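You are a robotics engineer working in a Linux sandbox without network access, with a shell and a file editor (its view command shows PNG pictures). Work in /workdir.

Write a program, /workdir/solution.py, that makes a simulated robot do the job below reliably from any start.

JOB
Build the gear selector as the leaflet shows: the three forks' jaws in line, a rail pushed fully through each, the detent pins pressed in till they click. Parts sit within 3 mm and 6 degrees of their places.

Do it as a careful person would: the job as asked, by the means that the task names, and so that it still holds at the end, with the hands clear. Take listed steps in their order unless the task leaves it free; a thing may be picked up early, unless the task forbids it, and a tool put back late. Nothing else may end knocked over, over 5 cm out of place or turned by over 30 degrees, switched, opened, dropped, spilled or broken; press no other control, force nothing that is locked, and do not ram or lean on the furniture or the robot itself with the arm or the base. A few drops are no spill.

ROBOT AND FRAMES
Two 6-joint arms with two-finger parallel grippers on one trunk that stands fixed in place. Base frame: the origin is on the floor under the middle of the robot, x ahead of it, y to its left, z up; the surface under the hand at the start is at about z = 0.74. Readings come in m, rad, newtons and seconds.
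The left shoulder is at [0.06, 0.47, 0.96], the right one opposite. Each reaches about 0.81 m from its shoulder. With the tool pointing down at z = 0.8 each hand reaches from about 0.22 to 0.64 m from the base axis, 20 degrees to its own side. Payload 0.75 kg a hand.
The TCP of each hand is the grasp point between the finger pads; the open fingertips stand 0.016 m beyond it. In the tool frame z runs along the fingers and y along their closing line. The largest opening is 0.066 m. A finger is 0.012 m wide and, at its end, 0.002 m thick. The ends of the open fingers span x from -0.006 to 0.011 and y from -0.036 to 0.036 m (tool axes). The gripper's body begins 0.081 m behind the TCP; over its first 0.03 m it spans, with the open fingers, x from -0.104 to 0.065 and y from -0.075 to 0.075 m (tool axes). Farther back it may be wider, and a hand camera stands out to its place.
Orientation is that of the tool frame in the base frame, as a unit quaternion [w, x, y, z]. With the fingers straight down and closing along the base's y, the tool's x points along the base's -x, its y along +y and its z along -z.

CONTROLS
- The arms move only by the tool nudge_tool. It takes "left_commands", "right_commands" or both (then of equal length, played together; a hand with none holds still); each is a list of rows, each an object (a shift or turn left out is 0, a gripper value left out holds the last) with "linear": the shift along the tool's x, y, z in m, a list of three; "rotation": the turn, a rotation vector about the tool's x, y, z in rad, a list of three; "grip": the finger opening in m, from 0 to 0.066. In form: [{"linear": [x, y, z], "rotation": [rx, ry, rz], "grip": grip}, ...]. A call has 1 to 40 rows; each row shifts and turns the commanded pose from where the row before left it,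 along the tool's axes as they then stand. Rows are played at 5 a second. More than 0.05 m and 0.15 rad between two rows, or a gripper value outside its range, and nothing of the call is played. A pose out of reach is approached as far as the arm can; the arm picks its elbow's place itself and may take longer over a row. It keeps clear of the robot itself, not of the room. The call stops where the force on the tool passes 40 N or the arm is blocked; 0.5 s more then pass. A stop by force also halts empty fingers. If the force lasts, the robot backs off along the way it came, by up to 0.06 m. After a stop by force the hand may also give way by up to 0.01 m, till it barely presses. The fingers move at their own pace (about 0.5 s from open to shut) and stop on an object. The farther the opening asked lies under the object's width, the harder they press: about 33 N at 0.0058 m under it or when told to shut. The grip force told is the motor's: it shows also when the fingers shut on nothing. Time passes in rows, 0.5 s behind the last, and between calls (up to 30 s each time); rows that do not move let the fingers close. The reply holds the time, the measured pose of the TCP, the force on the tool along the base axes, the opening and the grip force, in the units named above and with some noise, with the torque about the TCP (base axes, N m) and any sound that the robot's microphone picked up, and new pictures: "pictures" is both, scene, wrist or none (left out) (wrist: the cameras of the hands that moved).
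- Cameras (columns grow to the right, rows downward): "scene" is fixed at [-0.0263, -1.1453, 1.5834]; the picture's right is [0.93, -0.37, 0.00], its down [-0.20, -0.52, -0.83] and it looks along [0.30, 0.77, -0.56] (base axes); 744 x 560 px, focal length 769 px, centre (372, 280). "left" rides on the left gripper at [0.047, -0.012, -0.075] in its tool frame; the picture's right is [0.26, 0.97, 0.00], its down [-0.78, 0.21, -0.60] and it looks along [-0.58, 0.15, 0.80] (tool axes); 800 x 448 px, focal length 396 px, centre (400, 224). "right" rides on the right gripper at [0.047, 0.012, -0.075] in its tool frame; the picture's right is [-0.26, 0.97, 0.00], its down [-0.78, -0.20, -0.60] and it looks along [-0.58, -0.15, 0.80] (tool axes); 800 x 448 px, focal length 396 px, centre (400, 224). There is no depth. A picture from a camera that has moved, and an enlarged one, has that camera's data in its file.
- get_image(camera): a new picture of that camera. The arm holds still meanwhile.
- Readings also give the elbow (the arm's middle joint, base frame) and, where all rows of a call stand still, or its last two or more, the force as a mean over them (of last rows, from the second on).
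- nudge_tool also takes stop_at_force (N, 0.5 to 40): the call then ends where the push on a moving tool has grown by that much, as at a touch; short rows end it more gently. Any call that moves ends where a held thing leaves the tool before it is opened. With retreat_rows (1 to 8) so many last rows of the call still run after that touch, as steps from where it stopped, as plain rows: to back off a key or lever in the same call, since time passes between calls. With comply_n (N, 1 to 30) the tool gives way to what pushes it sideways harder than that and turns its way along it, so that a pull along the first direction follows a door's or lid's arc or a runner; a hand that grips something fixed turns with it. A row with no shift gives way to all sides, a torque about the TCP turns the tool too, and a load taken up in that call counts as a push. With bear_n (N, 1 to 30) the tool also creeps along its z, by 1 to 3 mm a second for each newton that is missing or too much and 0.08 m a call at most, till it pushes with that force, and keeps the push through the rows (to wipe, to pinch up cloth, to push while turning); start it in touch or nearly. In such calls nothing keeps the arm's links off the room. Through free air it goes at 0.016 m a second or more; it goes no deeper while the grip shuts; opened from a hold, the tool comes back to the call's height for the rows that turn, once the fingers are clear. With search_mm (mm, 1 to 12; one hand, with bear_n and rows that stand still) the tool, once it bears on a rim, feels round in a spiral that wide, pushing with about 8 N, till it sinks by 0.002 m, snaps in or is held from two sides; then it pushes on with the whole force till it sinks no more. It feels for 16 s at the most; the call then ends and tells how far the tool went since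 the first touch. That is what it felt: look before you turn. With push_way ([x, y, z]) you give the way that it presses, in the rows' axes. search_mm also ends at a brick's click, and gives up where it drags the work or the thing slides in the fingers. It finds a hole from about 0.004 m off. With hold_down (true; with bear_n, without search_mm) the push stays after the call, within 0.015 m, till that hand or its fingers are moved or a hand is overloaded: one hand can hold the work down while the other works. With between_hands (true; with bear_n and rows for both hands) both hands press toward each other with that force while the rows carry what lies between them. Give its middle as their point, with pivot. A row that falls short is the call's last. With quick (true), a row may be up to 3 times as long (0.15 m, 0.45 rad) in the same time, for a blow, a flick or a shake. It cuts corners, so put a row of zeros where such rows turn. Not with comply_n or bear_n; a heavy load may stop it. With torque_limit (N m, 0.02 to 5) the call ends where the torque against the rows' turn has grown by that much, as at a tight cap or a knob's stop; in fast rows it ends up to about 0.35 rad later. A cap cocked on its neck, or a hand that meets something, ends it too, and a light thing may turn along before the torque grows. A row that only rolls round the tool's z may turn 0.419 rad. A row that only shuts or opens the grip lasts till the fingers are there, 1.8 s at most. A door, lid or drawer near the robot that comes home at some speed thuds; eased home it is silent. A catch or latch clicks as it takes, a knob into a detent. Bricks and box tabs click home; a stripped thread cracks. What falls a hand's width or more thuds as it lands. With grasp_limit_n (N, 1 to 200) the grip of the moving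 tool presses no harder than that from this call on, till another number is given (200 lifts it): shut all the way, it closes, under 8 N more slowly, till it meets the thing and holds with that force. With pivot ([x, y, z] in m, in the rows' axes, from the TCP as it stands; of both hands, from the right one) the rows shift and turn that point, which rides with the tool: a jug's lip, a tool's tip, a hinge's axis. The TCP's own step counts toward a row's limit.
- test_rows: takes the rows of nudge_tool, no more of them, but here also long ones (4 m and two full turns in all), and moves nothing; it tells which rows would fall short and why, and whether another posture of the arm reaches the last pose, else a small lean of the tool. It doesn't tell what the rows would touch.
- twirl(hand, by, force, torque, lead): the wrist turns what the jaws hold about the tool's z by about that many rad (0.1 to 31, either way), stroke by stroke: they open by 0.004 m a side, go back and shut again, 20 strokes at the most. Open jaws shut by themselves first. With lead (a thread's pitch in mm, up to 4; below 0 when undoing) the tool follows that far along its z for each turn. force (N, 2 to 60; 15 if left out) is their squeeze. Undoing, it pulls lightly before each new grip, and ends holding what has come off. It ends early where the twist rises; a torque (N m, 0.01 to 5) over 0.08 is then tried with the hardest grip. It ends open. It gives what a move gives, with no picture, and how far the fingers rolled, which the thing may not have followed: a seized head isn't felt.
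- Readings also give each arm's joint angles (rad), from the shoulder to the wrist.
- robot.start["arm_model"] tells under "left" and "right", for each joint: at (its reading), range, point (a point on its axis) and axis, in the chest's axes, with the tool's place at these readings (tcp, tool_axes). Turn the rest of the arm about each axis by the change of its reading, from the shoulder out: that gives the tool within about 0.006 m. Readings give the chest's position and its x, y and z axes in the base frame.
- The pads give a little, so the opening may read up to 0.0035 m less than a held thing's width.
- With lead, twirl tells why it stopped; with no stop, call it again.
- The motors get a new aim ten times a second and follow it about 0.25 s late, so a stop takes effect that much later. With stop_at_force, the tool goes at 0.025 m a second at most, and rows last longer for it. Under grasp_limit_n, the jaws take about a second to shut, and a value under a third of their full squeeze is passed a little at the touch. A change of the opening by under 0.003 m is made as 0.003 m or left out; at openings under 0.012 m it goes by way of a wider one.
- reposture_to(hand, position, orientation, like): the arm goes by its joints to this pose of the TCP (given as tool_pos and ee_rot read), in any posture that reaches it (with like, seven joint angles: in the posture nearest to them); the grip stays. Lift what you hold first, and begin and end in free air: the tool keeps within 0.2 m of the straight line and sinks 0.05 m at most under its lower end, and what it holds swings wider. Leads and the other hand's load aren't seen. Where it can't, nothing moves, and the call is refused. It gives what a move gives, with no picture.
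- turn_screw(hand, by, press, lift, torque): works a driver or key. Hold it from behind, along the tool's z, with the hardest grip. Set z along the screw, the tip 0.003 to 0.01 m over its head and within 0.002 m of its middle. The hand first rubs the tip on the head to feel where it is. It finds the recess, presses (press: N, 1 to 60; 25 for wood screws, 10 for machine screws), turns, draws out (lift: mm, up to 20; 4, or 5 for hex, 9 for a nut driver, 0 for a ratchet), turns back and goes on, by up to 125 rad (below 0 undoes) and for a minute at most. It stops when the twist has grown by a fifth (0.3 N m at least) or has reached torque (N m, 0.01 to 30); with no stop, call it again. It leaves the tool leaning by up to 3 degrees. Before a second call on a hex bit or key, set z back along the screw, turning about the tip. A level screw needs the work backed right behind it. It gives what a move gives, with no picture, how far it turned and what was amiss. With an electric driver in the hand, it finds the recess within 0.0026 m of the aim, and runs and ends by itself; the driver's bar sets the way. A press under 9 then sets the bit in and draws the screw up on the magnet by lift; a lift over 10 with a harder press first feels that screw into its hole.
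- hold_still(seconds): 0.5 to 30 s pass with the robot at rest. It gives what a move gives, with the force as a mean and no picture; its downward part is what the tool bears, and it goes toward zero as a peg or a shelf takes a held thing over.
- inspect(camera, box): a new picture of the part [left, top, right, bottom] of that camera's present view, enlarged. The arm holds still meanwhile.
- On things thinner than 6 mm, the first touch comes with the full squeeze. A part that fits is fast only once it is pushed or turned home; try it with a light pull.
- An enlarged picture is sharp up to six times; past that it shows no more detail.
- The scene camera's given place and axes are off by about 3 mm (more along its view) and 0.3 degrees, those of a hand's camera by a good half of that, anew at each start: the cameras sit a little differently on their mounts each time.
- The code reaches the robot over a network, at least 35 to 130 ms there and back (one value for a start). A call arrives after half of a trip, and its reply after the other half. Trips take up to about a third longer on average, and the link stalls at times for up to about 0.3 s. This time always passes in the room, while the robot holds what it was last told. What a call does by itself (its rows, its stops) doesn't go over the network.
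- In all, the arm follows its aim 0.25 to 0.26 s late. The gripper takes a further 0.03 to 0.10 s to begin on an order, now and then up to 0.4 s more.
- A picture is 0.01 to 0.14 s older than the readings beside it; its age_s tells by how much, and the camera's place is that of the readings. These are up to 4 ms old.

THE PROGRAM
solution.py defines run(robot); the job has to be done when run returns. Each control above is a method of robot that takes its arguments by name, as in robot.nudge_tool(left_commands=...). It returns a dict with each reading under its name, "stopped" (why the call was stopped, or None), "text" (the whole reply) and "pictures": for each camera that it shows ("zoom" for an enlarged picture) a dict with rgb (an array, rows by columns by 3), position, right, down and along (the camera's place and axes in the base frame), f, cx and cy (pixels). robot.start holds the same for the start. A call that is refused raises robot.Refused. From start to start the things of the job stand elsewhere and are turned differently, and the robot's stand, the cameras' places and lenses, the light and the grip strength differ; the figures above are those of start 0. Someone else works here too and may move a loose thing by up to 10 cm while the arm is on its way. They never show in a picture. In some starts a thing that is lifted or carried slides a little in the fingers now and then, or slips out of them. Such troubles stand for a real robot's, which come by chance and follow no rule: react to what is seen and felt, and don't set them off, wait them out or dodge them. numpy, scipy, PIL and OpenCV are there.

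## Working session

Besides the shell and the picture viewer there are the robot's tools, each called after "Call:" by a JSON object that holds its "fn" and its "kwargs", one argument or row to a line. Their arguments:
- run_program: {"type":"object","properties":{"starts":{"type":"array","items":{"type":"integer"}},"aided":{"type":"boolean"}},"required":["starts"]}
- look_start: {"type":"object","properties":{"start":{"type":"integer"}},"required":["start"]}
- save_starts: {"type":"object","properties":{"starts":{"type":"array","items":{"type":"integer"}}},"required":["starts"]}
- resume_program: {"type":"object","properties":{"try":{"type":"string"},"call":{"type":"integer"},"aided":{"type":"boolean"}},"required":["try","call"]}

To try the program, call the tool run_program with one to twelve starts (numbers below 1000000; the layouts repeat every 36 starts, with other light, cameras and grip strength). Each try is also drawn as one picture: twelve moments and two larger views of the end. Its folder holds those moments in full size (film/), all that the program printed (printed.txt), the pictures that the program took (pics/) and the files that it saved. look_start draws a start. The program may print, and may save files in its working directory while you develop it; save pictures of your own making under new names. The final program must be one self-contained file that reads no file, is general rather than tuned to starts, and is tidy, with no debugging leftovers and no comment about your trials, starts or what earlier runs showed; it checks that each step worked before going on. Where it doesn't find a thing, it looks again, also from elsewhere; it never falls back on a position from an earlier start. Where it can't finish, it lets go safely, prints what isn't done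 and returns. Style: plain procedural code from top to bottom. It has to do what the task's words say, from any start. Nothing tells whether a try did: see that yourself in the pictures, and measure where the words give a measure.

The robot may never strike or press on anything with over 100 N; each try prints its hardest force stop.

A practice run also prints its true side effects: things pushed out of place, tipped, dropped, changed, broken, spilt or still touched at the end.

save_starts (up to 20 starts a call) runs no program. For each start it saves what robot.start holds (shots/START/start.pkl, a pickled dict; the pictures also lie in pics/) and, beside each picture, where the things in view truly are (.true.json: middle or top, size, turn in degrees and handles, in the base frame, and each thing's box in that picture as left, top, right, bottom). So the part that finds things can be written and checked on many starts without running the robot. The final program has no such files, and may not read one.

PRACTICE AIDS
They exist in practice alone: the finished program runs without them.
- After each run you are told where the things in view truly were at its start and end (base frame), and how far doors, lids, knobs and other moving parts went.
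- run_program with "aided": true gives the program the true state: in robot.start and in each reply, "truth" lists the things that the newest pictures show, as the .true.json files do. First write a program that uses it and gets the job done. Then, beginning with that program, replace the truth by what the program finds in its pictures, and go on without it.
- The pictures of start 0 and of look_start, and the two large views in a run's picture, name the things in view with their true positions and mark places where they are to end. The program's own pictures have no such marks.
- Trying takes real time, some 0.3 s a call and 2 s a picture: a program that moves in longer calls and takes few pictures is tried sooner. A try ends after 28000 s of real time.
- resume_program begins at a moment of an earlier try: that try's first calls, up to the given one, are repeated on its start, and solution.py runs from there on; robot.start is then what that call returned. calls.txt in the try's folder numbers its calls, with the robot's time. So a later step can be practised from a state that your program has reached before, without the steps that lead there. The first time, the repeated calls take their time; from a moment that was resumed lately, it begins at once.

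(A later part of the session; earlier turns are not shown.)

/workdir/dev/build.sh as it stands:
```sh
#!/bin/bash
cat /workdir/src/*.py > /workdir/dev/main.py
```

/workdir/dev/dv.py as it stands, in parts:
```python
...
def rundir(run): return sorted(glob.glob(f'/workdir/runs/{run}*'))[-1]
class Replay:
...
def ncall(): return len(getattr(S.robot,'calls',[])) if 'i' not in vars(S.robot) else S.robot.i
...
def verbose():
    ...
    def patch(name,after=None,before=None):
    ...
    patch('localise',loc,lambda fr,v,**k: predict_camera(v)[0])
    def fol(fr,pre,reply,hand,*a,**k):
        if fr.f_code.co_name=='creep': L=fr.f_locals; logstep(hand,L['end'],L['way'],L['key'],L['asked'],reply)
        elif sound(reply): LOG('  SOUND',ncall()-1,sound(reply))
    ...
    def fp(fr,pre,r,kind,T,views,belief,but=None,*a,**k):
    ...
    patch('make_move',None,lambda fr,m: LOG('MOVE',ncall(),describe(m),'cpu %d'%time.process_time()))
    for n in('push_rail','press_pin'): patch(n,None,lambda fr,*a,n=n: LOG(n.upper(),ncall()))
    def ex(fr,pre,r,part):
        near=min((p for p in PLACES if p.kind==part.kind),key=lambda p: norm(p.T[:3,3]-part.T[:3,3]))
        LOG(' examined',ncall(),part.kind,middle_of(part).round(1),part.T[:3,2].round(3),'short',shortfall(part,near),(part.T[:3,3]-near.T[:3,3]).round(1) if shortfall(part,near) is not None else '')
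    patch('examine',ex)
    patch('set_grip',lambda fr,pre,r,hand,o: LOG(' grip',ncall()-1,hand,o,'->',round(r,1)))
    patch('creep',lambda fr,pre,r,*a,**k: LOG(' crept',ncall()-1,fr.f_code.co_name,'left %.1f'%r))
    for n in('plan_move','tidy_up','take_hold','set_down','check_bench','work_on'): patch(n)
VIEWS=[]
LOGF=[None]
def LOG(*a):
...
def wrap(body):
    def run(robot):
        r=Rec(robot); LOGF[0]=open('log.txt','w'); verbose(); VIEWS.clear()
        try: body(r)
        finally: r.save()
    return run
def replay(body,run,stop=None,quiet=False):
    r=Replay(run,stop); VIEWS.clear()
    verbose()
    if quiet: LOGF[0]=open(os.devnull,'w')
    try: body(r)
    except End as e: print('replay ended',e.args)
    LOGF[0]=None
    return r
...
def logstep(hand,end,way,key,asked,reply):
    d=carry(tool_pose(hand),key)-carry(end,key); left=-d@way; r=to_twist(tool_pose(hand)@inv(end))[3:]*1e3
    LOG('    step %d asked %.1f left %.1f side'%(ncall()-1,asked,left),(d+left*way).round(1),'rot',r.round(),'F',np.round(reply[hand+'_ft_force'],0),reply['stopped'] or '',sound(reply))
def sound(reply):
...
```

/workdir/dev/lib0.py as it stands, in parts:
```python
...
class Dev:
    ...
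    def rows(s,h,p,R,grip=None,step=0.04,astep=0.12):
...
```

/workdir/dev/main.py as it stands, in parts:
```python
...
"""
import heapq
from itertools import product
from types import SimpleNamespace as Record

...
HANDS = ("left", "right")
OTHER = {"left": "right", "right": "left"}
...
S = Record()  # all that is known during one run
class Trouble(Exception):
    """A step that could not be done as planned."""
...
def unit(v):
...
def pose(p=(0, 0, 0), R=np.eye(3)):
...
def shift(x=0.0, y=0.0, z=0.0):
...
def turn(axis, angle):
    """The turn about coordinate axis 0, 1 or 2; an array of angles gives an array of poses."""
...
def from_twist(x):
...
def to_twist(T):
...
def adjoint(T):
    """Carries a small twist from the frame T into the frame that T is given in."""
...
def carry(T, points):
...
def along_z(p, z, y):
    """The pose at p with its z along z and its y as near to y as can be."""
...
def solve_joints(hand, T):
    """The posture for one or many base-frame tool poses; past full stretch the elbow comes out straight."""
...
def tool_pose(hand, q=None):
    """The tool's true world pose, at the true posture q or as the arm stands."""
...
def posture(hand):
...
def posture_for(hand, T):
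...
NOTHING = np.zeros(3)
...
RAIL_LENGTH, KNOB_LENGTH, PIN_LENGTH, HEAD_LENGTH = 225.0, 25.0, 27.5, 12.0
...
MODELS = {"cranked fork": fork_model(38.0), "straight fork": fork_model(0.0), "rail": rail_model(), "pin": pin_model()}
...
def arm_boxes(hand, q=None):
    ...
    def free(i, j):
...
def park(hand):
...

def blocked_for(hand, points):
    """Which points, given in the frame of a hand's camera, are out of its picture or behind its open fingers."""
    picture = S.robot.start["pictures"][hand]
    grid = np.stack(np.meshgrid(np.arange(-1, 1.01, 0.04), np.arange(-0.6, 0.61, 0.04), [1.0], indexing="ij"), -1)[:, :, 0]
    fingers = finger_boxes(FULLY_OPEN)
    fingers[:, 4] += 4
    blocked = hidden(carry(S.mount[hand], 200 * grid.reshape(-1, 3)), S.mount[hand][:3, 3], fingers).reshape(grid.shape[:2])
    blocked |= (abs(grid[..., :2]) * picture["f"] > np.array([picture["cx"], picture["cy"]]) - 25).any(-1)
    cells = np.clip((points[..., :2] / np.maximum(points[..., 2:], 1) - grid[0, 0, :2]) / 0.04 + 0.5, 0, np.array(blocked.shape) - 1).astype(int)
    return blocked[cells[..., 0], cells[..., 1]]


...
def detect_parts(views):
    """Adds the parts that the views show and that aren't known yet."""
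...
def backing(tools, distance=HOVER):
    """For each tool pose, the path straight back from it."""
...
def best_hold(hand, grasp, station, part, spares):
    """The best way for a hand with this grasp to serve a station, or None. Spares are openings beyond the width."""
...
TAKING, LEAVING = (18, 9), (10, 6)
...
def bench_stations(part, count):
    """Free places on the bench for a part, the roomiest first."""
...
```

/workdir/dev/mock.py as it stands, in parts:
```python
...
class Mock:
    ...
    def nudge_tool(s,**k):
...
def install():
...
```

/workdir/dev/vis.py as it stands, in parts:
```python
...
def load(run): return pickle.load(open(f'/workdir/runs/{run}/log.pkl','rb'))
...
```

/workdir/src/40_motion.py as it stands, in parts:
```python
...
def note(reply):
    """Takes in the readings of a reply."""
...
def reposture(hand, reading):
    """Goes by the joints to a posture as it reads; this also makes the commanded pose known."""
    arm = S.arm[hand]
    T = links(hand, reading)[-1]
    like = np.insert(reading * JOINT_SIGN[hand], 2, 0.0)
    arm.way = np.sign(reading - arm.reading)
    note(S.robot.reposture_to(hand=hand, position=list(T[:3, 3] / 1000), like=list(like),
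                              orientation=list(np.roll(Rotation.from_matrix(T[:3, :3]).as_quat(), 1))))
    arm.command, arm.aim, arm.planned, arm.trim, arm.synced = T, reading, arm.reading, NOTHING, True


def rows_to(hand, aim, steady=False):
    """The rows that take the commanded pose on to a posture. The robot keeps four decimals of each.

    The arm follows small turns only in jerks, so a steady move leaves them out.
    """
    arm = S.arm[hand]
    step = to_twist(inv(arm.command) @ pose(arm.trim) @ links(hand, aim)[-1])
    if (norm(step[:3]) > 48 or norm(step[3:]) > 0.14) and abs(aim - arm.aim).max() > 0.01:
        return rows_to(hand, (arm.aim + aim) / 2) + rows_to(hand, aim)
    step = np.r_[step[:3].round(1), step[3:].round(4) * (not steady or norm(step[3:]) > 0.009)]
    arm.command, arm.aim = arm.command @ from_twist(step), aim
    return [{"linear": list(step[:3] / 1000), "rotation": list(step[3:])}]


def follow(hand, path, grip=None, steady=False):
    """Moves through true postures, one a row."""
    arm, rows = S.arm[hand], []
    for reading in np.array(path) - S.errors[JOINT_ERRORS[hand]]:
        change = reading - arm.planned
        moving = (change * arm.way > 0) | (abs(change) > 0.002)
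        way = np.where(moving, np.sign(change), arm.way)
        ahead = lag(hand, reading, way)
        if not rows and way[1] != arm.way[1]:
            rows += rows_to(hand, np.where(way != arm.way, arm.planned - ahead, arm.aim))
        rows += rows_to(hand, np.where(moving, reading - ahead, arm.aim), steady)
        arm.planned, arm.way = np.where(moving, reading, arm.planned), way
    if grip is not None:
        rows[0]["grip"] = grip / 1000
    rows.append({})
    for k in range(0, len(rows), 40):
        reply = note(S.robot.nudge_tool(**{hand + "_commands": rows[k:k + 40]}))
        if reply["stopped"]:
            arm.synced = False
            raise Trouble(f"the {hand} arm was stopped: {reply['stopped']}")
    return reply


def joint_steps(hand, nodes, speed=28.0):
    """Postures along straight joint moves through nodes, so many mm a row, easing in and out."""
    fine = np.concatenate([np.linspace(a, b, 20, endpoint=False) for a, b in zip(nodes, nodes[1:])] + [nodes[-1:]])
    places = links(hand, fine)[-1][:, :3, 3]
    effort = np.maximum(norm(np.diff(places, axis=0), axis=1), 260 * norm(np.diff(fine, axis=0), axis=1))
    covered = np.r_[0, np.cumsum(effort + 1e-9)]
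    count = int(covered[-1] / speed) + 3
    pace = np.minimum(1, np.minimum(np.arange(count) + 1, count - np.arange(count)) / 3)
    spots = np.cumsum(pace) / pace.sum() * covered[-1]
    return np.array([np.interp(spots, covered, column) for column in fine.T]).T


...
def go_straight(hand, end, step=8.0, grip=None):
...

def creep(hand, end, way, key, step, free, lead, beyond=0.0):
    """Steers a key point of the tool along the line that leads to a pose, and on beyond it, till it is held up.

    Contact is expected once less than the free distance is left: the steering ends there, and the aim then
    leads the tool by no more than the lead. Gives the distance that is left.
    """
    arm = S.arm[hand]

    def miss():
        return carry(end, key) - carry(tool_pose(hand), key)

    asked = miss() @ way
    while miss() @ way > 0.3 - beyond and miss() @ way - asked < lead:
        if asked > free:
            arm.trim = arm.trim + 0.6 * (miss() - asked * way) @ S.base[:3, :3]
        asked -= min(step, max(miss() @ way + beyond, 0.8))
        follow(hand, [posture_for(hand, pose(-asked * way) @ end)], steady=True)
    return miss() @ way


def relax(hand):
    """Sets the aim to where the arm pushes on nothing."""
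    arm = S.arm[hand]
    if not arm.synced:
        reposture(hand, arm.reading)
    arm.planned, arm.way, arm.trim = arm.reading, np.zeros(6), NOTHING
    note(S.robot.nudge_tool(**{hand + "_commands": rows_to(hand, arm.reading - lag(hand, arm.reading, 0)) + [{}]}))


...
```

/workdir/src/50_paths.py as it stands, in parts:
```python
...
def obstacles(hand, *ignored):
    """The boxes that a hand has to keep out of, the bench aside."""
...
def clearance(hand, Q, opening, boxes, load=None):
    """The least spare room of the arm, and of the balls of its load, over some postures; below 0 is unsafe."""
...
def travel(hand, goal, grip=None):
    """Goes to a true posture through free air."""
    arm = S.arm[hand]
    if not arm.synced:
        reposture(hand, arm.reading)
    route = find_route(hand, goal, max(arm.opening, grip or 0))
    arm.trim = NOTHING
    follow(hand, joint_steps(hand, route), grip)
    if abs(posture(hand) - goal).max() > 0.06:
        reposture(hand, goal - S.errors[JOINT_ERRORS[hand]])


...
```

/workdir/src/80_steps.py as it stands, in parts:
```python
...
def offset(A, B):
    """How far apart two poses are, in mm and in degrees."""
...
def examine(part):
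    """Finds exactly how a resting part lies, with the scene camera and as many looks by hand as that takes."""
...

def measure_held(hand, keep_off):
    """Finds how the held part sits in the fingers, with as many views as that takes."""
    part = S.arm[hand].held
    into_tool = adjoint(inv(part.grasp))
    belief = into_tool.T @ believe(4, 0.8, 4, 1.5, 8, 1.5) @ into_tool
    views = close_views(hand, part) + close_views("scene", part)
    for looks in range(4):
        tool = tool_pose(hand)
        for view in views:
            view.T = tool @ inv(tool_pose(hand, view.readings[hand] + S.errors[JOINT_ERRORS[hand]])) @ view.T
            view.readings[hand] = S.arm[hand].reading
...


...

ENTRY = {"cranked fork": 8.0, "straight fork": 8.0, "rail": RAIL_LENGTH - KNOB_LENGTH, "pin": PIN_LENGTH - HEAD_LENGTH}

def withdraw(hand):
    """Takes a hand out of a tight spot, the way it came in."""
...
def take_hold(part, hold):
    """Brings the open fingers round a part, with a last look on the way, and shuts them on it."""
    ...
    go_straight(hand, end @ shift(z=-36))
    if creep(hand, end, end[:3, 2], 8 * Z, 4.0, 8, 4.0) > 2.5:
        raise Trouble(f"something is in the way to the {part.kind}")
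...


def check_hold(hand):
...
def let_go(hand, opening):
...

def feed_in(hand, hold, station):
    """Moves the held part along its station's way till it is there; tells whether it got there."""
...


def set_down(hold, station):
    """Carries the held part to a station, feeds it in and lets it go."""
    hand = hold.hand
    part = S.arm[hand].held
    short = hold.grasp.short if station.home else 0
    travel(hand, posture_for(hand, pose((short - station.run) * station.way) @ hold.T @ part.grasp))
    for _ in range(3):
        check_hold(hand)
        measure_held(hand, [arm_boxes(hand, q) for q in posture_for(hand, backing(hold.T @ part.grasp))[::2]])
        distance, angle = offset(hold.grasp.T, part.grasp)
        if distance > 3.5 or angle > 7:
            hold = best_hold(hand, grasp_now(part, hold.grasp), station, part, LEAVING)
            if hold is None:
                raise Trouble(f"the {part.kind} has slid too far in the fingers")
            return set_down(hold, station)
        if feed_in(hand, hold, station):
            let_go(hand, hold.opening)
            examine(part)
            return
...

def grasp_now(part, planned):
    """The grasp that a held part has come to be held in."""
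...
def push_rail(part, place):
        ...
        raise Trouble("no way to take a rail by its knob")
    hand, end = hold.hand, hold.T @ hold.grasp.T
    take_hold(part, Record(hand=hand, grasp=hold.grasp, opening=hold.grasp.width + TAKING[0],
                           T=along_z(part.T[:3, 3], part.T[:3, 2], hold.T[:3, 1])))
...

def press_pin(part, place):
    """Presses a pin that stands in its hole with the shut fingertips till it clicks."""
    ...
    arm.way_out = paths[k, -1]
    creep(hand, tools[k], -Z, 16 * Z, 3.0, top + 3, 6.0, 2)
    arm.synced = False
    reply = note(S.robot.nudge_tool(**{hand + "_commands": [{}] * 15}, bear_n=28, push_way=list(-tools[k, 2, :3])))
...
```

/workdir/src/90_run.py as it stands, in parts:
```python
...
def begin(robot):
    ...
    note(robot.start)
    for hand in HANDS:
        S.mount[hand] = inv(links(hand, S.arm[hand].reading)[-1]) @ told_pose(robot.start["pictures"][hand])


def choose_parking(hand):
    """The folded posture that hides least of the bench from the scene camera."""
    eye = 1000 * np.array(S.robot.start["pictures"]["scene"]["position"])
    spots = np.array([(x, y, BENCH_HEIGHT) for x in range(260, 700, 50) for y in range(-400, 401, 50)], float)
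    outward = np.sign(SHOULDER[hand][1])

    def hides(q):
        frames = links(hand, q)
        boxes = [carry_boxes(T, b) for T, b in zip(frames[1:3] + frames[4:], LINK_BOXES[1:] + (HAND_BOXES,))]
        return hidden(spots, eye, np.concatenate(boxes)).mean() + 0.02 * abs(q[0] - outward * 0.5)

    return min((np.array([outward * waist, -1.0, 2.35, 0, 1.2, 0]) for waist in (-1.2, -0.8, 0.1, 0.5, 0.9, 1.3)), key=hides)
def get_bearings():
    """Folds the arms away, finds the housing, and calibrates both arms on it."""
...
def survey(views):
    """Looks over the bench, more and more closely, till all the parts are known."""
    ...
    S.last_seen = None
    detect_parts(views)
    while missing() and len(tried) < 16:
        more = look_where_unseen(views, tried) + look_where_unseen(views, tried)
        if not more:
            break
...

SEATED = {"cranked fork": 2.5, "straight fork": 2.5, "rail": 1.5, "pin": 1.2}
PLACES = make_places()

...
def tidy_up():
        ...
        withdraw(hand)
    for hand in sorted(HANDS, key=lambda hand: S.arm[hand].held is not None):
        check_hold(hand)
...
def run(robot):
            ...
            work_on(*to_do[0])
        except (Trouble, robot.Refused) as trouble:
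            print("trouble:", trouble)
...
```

```bash
cd /workdir; pkill -f mock.py; python - <<'EOF'
def sub(f,a,b,cnt=1):
    s=open(f).read(); assert a in s,(f,a); open(f,'w').write(s.replace(a,b,cnt))
def cut(f,a,b,new):
    s=open(f).read(); i=s.index(a); j=s.index(b,i); open(f,'w').write(s[:i]+new+s[j:])
f='src/40_motion.py'
sub(f,"T, reading, arm.reading, NOTHING, True","T, reading, arm.reading, np.eye(4), True")
sub(f,"inv(arm.command) @ pose(arm.trim) @ links","inv(arm.command) @ arm.trim @ links")
sub(f,"arm.reading, np.zeros(6), NOTHING","arm.reading, np.zeros(6), np.eye(4)")
sub('src/50_paths.py',"arm.trim = NOTHING","arm.trim = np.eye(4)")
cut(f,"    rows.append({})\n","def joint_steps",'''    play(hand, rows + [{}])


def play(hand, rows):
    for k in range(0, len(rows), 40):
        reply = note(S.robot.nudge_tool(**{hand + "_commands": rows[k:k + 40]}))
        if reply["stopped"]:
            S.arm[hand].synced = False
            raise Trouble(f"the {hand} arm was stopped: {reply['stopped']}")


''')
cut(f,"def creep(","def relax",'''def about(point, spin):
    """The turn by a rotation vector about a point."""
    return pose(point) @ from_twist(np.r_[NOTHING, spin]) @ pose(-point)


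def steer(hand, advance, correction):
    """Moves the aim on by a small shift and a small correction, both in the world; the correction stays."""
    arm, before = S.arm[hand], S.arm[hand].reading
    arm.trim = inv(S.base) @ correction @ S.base @ arm.trim
    step = to_twist(inv(arm.command) @ inv(S.base) @ pose(advance) @ correction @ S.base @ arm.command)
    step = np.r_[step[:3].round(1), step[3:].round(4)]
    arm.command = arm.command @ from_twist(step)
    arm.aim = solve_joints(hand, inv(arm.trim) @ arm.command)
    play(hand, [{"linear": list(step[:3] / 1000), "rotation": list(step[3:])}, {}])
    arm.planned, arm.way = arm.reading, np.where(abs(arm.reading - before) > 0.0015, np.sign(arm.reading - before), arm.way)


def creep(hand, end, way, key, step, lead, beyond=0.0, slack=0.0):
    """Steers a key point of the moving tool along the line that leads to a pose, and on beyond it.

    It ends early when the tool is held up and the aim has got ahead by the lead. Sideways errors within the
    slack are left to what guides the tool. Gives the distance that is left.
    """
    behind = 0.0
    while True:
        tool = tool_pose(hand)
        miss = carry(end, key) - carry(tool, key)
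        left, spin = miss @ way, to_twist(end @ inv(tool))[3:]
        if left < 0.3 - beyond or behind >= lead:
            return left
        aside = miss - left * way
        spin *= 0.8 * (norm(spin) > 0.008 and left > (25 if slack else 3 * step) and behind < step / 2)
        advance = min(step, max(left + beyond, 0.8))
        steer(hand, advance * way, pose(0.6 * max(norm(aside) - slack, 0) * unit(aside)) @ about(carry(tool, key), spin))
        behind = max(0.0, behind + advance - 1.5 * (carry(tool_pose(hand), key) - carry(tool, key)) @ way)


def stir(hand, way, key):
    """Wriggles a held part that has caught on a rim, under the push that it has, till it slips on."""
    start, last = carry(tool_pose(hand), key), np.eye(4)
    across = along_z(NOTHING, way, X)
    for k in range(12):
        wriggle = pose(carry(across @ turn(2, 1.1 * k), (0.5 + 0.3 * k) * X)) @ about(start, (-1) ** k * min(0.02 + 0.005 * k, 0.04) * way)
        steer(hand, NOTHING, wriggle @ inv(last))
        last = wriggle
        if (carry(tool_pose(hand), key) - start) @ way > 1.5:
            break
    steer(hand, NOTHING, inv(last))


''')
f='src/80_steps.py'
sub(f,"creep(hand, end, end[:3, 2], 8 * Z, 4.0, 8, 4.0)","creep(hand, end, end[:3, 2], 8 * Z, 4.0, 7.0)")
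cut(f,"def feed_in(","def grasp_now",'''def feed_in(hand, hold, station, start):
    """Moves the held part along its station's way, from so far before its end. Gives the distance left."""
    part, way = S.arm[hand].held, station.way
    short = hold.grasp.short if station.home else 0
    end, key = hold.T @ part.grasp, carry(inv(part.grasp), MODELS[part.kind].key)
    entry = ENTRY[part.kind] - short if station.home else 0
    for out in (start, start - 6):
        go_straight(hand, pose(-out * way) @ end)
    if start > entry + 9:
        creep(hand, pose(-(entry + 2.5) * way) @ end, way, key, 3.0 if station.home else 5.0, 9.0)
    step, lead = 2.0, 5.0
    if part.kind == "rail" and station.home:
        step, lead, key = 5.0, 9.0, carry(inv(part.grasp), (short + KNOB_LENGTH + 15) * Z)
    left = creep(hand, end, way, key, step, lead, 0 if short else 3.0, 0.8)
    if left > SEATED[part.kind] and station.home:
        stir(hand, way, key)
        left = creep(hand, end, way, key, step, lead / 2, 0 if short else 3.0, 0.8)
    check_hold(hand)
    return left


def set_down(hold, station):
    """Carries the held part to a station, feeds it in and lets it go."""
    hand, arm = hold.hand, S.arm[hold.hand]
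    part, start = arm.held, station.run - (hold.grasp.short if station.home else 0)
    travel(hand, posture_for(hand, pose(-start * station.way) @ hold.T @ part.grasp))
    for _ in range(4):
        arm.way_out = pose(-start * station.way) @ hold.T @ part.grasp
        check_hold(hand)
        measure_held(hand, hold)
        distance, angle = offset(hold.grasp.T, part.grasp)
        if distance > 3.5 or angle > 7:
            withdraw(hand)
            hold = best_hold(hand, grasp_now(part, hold.grasp), station, part, LEAVING)
            if hold is None:
                raise Trouble(f"the {part.kind} has slid too far in the fingers")
            return set_down(hold, station)
        out = (hold.T[:3, 3] - part.T[:3, 3]) @ station.way
        left = feed_in(hand, hold, station, start if out > start - 10 else out)
        if left < (2.5 if station.home else 6):
            let_go(hand, hold.opening)
            return examine(part)
        go_straight(hand, pose(-(min(left + 26, start) - left) * station.way) @ tool_pose(hand), 6.0)
    raise Trouble(f"the {part.kind} doesn't go in")


''')
sub(f,"def measure_held(hand, keep_off):","def measure_held(hand, hold):")
sub(f,'''    into_tool = adjoint(inv(part.grasp))
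''','''    keep_off = [arm_boxes(hand, q) for q in posture_for(hand, backing(hold.T @ part.grasp))[::2]]
    into_tool = adjoint(inv(part.grasp))
''')
cut(f,"    hand, end = hold.hand, hold.T @ hold.grasp.T\n","def press_pin",'''    hand = hold.hand
    take_hold(part, Record(hand=hand, grasp=hold.grasp, opening=hold.grasp.width + TAKING[0],
                           T=along_z(part.T[:3, 3], part.T[:3, 2], hold.T[:3, 1])))
    try:
        for _ in range(4):
            measure_held(hand, hold)
            left = feed_in(hand, hold, place, (place.T[:3, 3] - part.T[:3, 3]) @ Y)
            if left < SEATED["rail"]:
                break
            go_straight(hand, shift(y=-22) @ tool_pose(hand), 6.0)
    finally:
        let_go(hand, hold.opening)
    examine(part)


''')
sub(f,'''    creep(hand, tools[k], -Z, 16 * Z, 3.0, top + 3, 6.0, 2)
''','''    go_straight(hand, shift(z=top + 24) @ tools[k])
    creep(hand, shift(z=top) @ tools[k], -Z, 16 * Z, 3.0, 5.0, top + 2)
''')
sub(f,'''ENTRY = {''','''SEATED = {"cranked fork": 2.5, "straight fork": 2.5, "rail": 1.5, "pin": 1.2}
ENTRY = {''')
f='src/90_run.py'
sub(f,'''SEATED = {"cranked fork": 2.5, "straight fork": 2.5, "rail": 1.5, "pin": 1.2}
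''','')
sub(f,'''def run(robot):
    begin(robot)
    survey(get_bearings())
    troubles = 0
''','''def assemble():
    troubles = 0
''')
sub(f,"except (Trouble, robot.Refused)","except (Trouble, S.robot.Refused)")
open(f,'a').write('''

def run(robot):
    begin(robot)
    survey(get_bearings())
    assemble()
''')
f='dev/dv.py'
cut(f,"    def fol(","    def fp(",'''    def st(fr,pre,r,hand,*a,**k):
        L=fr.f_locals
        if fr.f_code.co_name=='creep': logstep(hand,L['end'],L['way'],L['key'],L['behind'],LAST[0])
        else: LOG('    stir',ncall()-1,(carry(tool_pose(hand),L['key'])-L['start']).round(1),np.round(LAST[0][hand+'_ft_force']))
    patch('steer',st)
    def nt(fr,pre,r,*a):
        LAST[0]=r
        if sound(r): LOG('  SOUND',ncall()-1,sound(r))
    patch('note',nt)
    def snap(fr,*a):
        if isinstance(S.robot,Rec): pickle.dump({k:v for k,v in vars(S).items() if k!='robot'},open('snap%d.pkl'%ncall(),'wb'))
    patch('work_on',None,snap)
''')
sub(f,"'check_bench','work_on')","'check_bench')")
sub(f,"VIEWS=[]","VIEWS=[]; LAST=[None]")
sub(f,"'    step %d asked %.1f left %.1f side'","'    step %d behind %.1f left %.1f side'")
sub(f,"reply['stopped'] or '',sound(reply))","reply['stopped'] or '')")
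sub(f,"def replay(",'''def resumed(run,call):
    def body(robot):
        S.__dict__.update(pickle.load(open(rundir(run)+'/snap%d.pkl'%call,'rb'))); S.robot=robot; robot.calls+=[('',{},None)]*call; M.assemble()
    return wrap(body)
def replay(''')
EOF
cat > solution.py <<'EOF'
import sys; sys.path.insert(0,'/workdir/dev')
import dv
run=dv.wrap(dv.M.run)
EOF
dev/build.sh; cd dev; export OMP_NUM_THREADS=1 OPENBLAS_NUM_THREADS=1; cat > t39.py <<'EOF'
from mock import *
install(); r=Mock(16); LOGF[0]=open('/workdir/tmp/mock16.txt','w')
fr=M.find_route
def f(hand,goal,opening):
    try: return fr(hand,goal,opening)
    except Trouble:
        b=obstacles(hand); print(hand,posture(hand),goal,clearance(hand,posture(hand),opening,b),clearance(hand,goal,opening,b),tool_pose(hand)[:3,3],tool_pose(OTHER[hand])[:3,3]); raise End
M.find_route=f
try: M.run(r)
except End: pass
EOF
(python mock.py 2 & python t39.py; wait) 2>&1 | tail
```

```text
left [-1.25  1.09  0.78  0.08  0.29 -0.9 ] [ 0.9  -1.    2.35  0.    1.2   0.  ] 5.515281703428371 30.0 [-124.   -126.89  103.94] [   0.07 -120.51  110.54]
2 cpu 49 calls 1123 pics 345 t 1459 moves 10 left to do: []
```

```bash
cd /workdir; cat > dev/ed.py <<'EOF'
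def sub(f,a,b,cnt=1):
    f=path(f); s=open(f).read(); assert a in s,(f,a); open(f,'w').write(s.replace(a,b,cnt))
def cut(f,a,b,new):
    f=path(f); s=open(f).read(); i=s.index(a); j=s.index(b,i+1) if b else len(s); open(f,'w').write(s[:i]+new+s[j:])
def path(f):
    import glob
    return glob.glob('/workdir/src/%d_*.py'%f)[0] if isinstance(f,int) else '/workdir/'+f
EOF
PYTHONPATH=dev python - <<'EOF'
from ed import *
sub(50,'''def blocked_for(''','''def park_both():
    """Parks the arms in whichever order their ways are free."""
    try:
        park("left")
    finally:
        park("right")


def blocked_for(''')
cut(50,'''    try:
        park("left")''','def blocked_for','''    with suppress(Trouble):
        park("left")
    park("right")
    park("left")


''')
sub(10,"import heapq\n","import heapq\nfrom contextlib import suppress\n")
sub(80,'''    for hand in HANDS:
        park(hand)
''','''    park_both()
''')
sub(90,'''        detect_parts(views)
    for hand in HANDS:
        park(hand)
''','''        detect_parts(views)
    park_both()
''')
cut(90,"    for hand in sorted(HANDS, key=lambda hand: S.arm[hand].held is not None):","def assemble",'''    for hand in HANDS:
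        check_hold(hand)
        part = S.arm[hand].held
        if part is not None:
            park(OTHER[hand])
            grasp = grasp_now(part, S.arm[hand].planned_grasp)
            holds = ((best_hold(hand, grasp, station, part, LEAVING), station) for station in bench_stations(part, 250))
            hold, station = next((pair for pair in holds if pair[0] is not None), (None, None))
            if hold is None:
                raise Trouble(f"no place to lay the {part.kind} down")
            set_down(hold, station)
    park_both()


''')
EOF
dev/build.sh; cd dev; export OMP_NUM_THREADS=1 OPENBLAS_NUM_THREADS=1; python mock.py 16
```

```text
16 cpu 64 calls 1250 pics 412 t 1609 moves 10 left to do: []
```

Call:
{"fn": "run_program", "kwargs": {
  "starts": [3,5]
}}

```text
start 3: the program ran to its end; ended at 1814 s after 1125 calls; force stops 0; side effects: none; picture: runs/022_start3/film.png
truly, at the start (base frame, m): cranked fork middle [0.555, 0.175, 0.799], turned 0.0 degrees; straight fork middle [0.579, -0.082, 0.795], turned 178.0 degrees; cranked fork middle [0.615, 0.175, 0.799], turned 0.0 degrees; shift rail middle [0.558, -0.331, 0.762], turned -90.0 degrees; shift rail middle [0.455, -0.294, 0.747], turned 52.0 degrees; shift rail middle [0.642, -0.332, 0.762], turned 89.0 degrees; detent pin middle [0.37, 0.017, 0.749], turned 107.0 degrees; detent pin middle [0.336, -0.038, 0.749], turned -87.0 degrees; detent pin middle [0.566, 0.275, 0.749], turned 73.0 degrees
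truly, at the end (base frame, m): cranked fork middle [0.463, -0.038, 0.815], turned -90.0 degrees; straight fork middle [0.47, -0.08, 0.815], turned -90.0 degrees; cranked fork middle [0.478, -0.122, 0.815], turned 90.0 degrees; shift rail middle [0.47, -0.073, 0.78], turned -90.0 degrees; shift rail middle [0.508, -0.073, 0.78], turned -90.0 degrees; shift rail middle [0.432, -0.073, 0.78], turned -90.0 degrees; detent pin middle [0.37, 0.017, 0.749], turned 107.0 degrees; detent pin middle [0.336, -0.038, 0.749], turned -87.0 degrees; detent pin middle [0.566, 0.275, 0.749], turned 73.0 degrees
trouble: the right arm was stopped: stopped in row 12 (right hand): the held thing left the tool; the commanded pose is now the measured one
trouble: the rail has slipped out of the fingers
trouble: no way to bring a pin to its place
trouble: no way to bring a pin to its place
trouble: no way to bring a pin to its place
trouble: no way to bring a pin to its place
trouble: no way to bring a pin to its place
trouble: no way to bring a pin to its place
left to do: ['pin', 'pin', 'pin']

start 5: the program ran to its end; ended at 1148 s after 781 calls; force stops 0; side effects: none; picture: runs/022_start5/film.png
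truly, at the start (base frame, m): cranked fork middle [0.505, 0.175, 0.799], turned 0.0 degrees; straight fork middle [0.413, 0.235, 0.795], turned 73.0 degrees; cranked fork middle [0.565, 0.175, 0.799], turned 0.0 degrees; shift rail middle [0.447, -0.426, 0.748], turned 80.0 degrees; shift rail middle [0.445, -0.232, 0.747], turned 1.0 degrees; shift rail middle [0.609, -0.113, 0.747], turned 86.0 degrees; detent pin middle [0.254, 0.273, 0.749], turned 118.0 degrees; detent pin middle [0.326, -0.056, 0.749], turned 43.0 degrees; detent pin middle [0.314, 0.206, 0.749], turned -28.0 degrees; leaflet middle [0.75, -0.128, 0.873], turned -90.0 degrees
truly, at the end (base frame, m): cranked fork middle [0.41, -0.006, 0.803], turned -89.0 degrees; straight fork middle [0.343, -0.067, 0.769], turned 0.0 degrees; cranked fork middle [0.39, -0.027, 0.803], turned 107.0 degrees; shift rail middle [0.458, -0.142, 0.779], turned -90.0 degrees; shift rail middle [0.445, -0.232, 0.747], turned 1.0 degrees; shift rail middle [0.609, -0.113, 0.747], turned 86.0 degrees; detent pin middle [0.254, 0.273, 0.749], turned 118.0 degrees; detent pin middle [0.325, -0.055, 0.749], turned 133.0 degrees; detent pin middle [0.314, 0.206, 0.749], turned -28.0 degrees
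trouble: the straight fork isn't where it was
trouble: the cranked fork isn't where it was
trouble: the cranked fork isn't where it was
trouble: no way to bring a cranked fork to its place
trouble: no way to bring a cranked fork to its place
trouble: no way to bring a cranked fork to its place
trouble: no way to bring a cranked fork to its place
trouble: no way to bring a cranked fork to its place
left to do: ['cranked fork', 'straight fork', 'cranked fork', 'rail', 'rail', 'rail', 'pin', 'pin', 'pin']
```

```bash
cd /workdir; cat > dev/lg.sh <<'EOF'
#!/bin/bash
# brief log of a run
grep -v "view call\|  step\|measure_held\|  refit\| grip \|take_hold left\|^part" /workdir/runs/$1*/log.txt | cut -c1-${2:-130}
EOF
chmod +x dev/lg.sh; dev/lg.sh 022_start3 | grep -v "examined.*None"; echo; dev/lg.sh 022_start5 | grep -v "examined.*None"
```

```text
SURVEY 38
MOVE 72 cra l c2.4(0.4+1.5) w10 tilt 30/29 cpu 84
 crept 110 feed_in left -0.2
 crept 118 feed_in left 0.2
 examined 132 cranked fork [-11.4  21.9  78.8] [-0.  0.  1.] short 0.7560353290597881 [ 0.2 -0.4  0.8]
MOVE 148 str r c2.5(0.6+1.4) w10 tilt 29/29 cpu 90
 crept 184 feed_in left -0.2
 crept 190 feed_in left 6.2
    stir 191 [-0.7 -1.1 -5.6] [6. 2. 6.]
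    stir 192 [-0.5 -0.9 -5.7] [-5. -3.  4.]
 crept 194 feed_in left 0.5
 examined 209 straight fork [ -0.5 -19.9  78.8] [-0.01  0.    1.  ] short 0.7611093413476624 [-0.2 -0.   0.8]
MOVE 224 cra l RELAY c5.0(0.6+1.8) w10 tilt 30/29 cpu 97
 crept 262 feed_in left -0.7
 crept 265 feed_in left 1.3
MOVE 286 cra r c2.1(0.3+1.3) w10 tilt 15/14 cpu 100
 crept 320 feed_in left -0.4
 crept 330 feed_in left 0.3
 examined 343 cranked fork [ 11.  -61.8  78.6] [-0.01  0.    1.  ] short 0.7842558042695345 [-0.   0.3  0.8]
MOVE 359 rai r c1.9(0.6+1.4) w12 tilt 14/14 cpu 110
 crept 402 feed_in left -0.6
 crept 429 feed_in left -0.1
 examined 445 rail [ 37.6 -80.8  39.8] [ 0.  1. -0.] short 66.4962234338491 [ -0.7 -66.5  -0. ]
PUSH_RAIL 452
 crept 507 feed_in left -1.2
 examined 529 rail [ 37.9 -13.6  39.8] [0. 1. 0.] short -0.7446626630928534 [-0.2  0.7 -0.3]
MOVE 558 rai r c2.6(0.4+1.3) w12 tilt 15/14 cpu 128
TROUBLE in set_down 575 the right arm was stopped: stopped in row 12 (right hand): the held thing left the tool; the commanded pos
TROUBLE in tidy_up 575 the rail has slipped out of the fingers
SURVEY 583
MOVE 614 rai r c1.6(0.3+1.3) w12 tilt 14/14 cpu 143
 crept 661 feed_in left -0.0
 crept 679 feed_in left 55.8
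    stir 680 [-0.2  0.2 -0.3] [-13. -16.   7.]
    stir 681 [-0.7  1.1 -2.2] [ -3. -10.  14.]
    stir 682 [-1.2  1.3 -2.1] [-11. -12.   2.]
    stir 683 [-0.9  1.7 -2.7] [ -2. -10.  12.]
    stir 684 [-2.3  7.9 -1.7] [-8. -8.  0.]
 crept 685 feed_in left 47.9
 crept 758 feed_in left -0.5
 crept 788 feed_in left -1.8
 examined 809 rail [ -0.3 -70.8  40. ] [-0.  1. -0.] short 56.50119350735436 [  0.1 -56.5   0. ]
PUSH_RAIL 816
 crept 864 feed_in left -1.2
 examined 885 rail [ -0.2 -13.6  40. ] [0. 1. 0.] short -0.7136783045099122 [-0.2  0.7 -0.1]
MOVE 907 rai r c3.7(1.2+1.7) w12 tilt 15/0 cpu 161
 crept 955 feed_in left -0.6
 crept 979 feed_in left -1.8
 examined 1001 rail [ -38.4 -105.2   40.3] [0.01 1.   0.06] short 90.70166571757333 [ -1.3 -90.7  -6.3]
PUSH_RAIL 1008
 crept 1069 feed_in left -1.7
 examined 1088 rail [-38.6 -13.3  40.4] [0. 1. 0.] short -1.0501518604307165 [-0.6  1.1  0.1]
TROUBLE in plan_move 1095 no way to bring a pin to its place
TROUBLE in plan_move 1101 no way to bring a pin to its place
TROUBLE in plan_move 1107 no way to bring a pin to its place
TROUBLE in plan_move 1113 no way to bring a pin to its place
TROUBLE in plan_move 1119 no way to bring a pin to its place
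TROUBLE in plan_move 1125 no way to bring a pin to its place

SURVEY 38
MOVE 75 cra l c2.3(0.3+1.5) w10 tilt 15/14 cpu 67
 crept 106 feed_in left 0.1
 crept 112 feed_in left 6.5
    stir 113 [-0.7 -0.3 -0.1] [ 4. -6. 11.]
    stir 114 [-1.6  0.1 -2.8] [-4.  5.  1.]
    stir 115 [-1.5  0.8 -3.8] [-2.  3.  0.]
 crept 118 feed_in left 0.7
 examined 131 cranked fork [-11.8  22.4  78.7] [-0.01  0.    1.  ] short 0.5833556147625423 [-0.1  0.3  0.6]
MOVE 152 str l c2.6(0.4+1.7) w10 tilt 29/29 cpu 74
 crept 184 feed_in left 0.1
 crept 192 feed_in left 0.6
 examined 205 straight fork [ -0.  -19.7  78.4] [-0.01 -0.    1.  ] short 0.4068538401196342 [0.3 0.3 0.4]
MOVE 230 cra l RELAY c4.4(0.4+1.5) w10 tilt 30/29 cpu 84
 crept 264 feed_in left -0.1
 crept 268 feed_in left 0.3
MOVE 288 cra r c2.0(0.3+1.3) w10 tilt 0/0 cpu 88
 crept 333 feed_in left -1.6
 crept 341 feed_in left 0.7
 examined 354 cranked fork [ 11.5 -61.3  78.8] [-0.01  0.    1.  ] short 1.005913747782877 [0.6 0.2 1. ]
MOVE 377 rai r c1.6(0.3+1.3) w12 tilt 14/14 cpu 103
 crept 426 feed_in left -0.6
 crept 435 feed_in left 103.1
    stir 436 [-0.1  0.1 -0.1] [ -9. -12.  -0.]
    stir 437 [ 1.7  0.5 -4.8] [ 5. -9. -2.]
    stir 438 [-0.2  0.4 -2.1] [ -9. -13.  -2.]
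    stir 439 [ -0.1   1.7 -10.2] [ 8. -4. -2.]
    stir 440 [-3.2  1.3 -8.5] [ -5. -10.  -5.]
 crept 441 feed_in left 101.7
 crept 493 feed_in left 0.1
 crept 503 feed_in left 99.2
    stir 504 [-0.5  0.1 -0.3] [ -9. -15.  -0.]
    stir 505 [ 2.2  0.8 -4.3] [  4. -11.  -2.]
    stir 506 [-0.4  0.6 -2.4] [ -8. -15.  -1.]
    stir 507 [  0.1   1.7 -10.3] [ 6. -9. -4.]
    stir 508 [-3.1  1.8 -8.1] [ -5. -14.  -4.]
 crept 509 feed_in left 97.3
 crept 540 feed_in left 101.8
    stir 541 [-0.5  0.1 -0.4] [ -8. -13.   0.]
    stir 542 [ 0.6  0.6 -4.7] [ 6. -8. -2.]
    stir 543 [-1.2  0.6 -1.7] [ -7. -13.  -1.]
    stir 544 [ -1.    1.9 -10.4] [10. -6. -4.]
    stir 545 [-3.7  1.6 -7.3] [ -5. -12.  -4.]
 crept 546 feed_in left 100.3
 crept 577 feed_in left 101.5
    stir 578 [-0.4  0.2 -0.5] [ -7. -14.   0.]
    stir 579 [ 1.3  0.6 -4.6] [ 5. -9. -1.]
    stir 580 [-0.7  0.6 -2.6] [ -8. -14.  -1.]
    stir 581 [ -0.5   1.6 -11.4] [ 8. -5. -4.]
    stir 582 [ -3.5   1.5 -10. ] [-2. -9. -5.]
 crept 583 feed_in left 99.8
 crept 634 feed_in left -0.5
 examined 650 rail [ 38.5 -82.5  42.2] [ 0.01  1.   -0.  ] short 68.2252170468392 [ -1.3 -68.2   2.2]
  bench straight fork q 0.11 n 267 was 0.60
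TROUBLE in examine 664 the straight fork isn't where it was
  bench cranked fork q 0.14 n 350 was 0.53
TROUBLE in examine 678 the cranked fork isn't where it was
  bench cranked fork q 0.16 n 321 was 0.63
TROUBLE in examine 692 the cranked fork isn't where it was
SURVEY 699
TROUBLE in plan_move 757 no way to bring a cranked fork to its place
TROUBLE in plan_move 763 no way to bring a cranked fork to its place
TROUBLE in plan_move 769 no way to bring a cranked fork to its place
TROUBLE in plan_move 775 no way to bring a cranked fork to its place
TROUBLE in plan_move 781 no way to bring a cranked fork to its place
```

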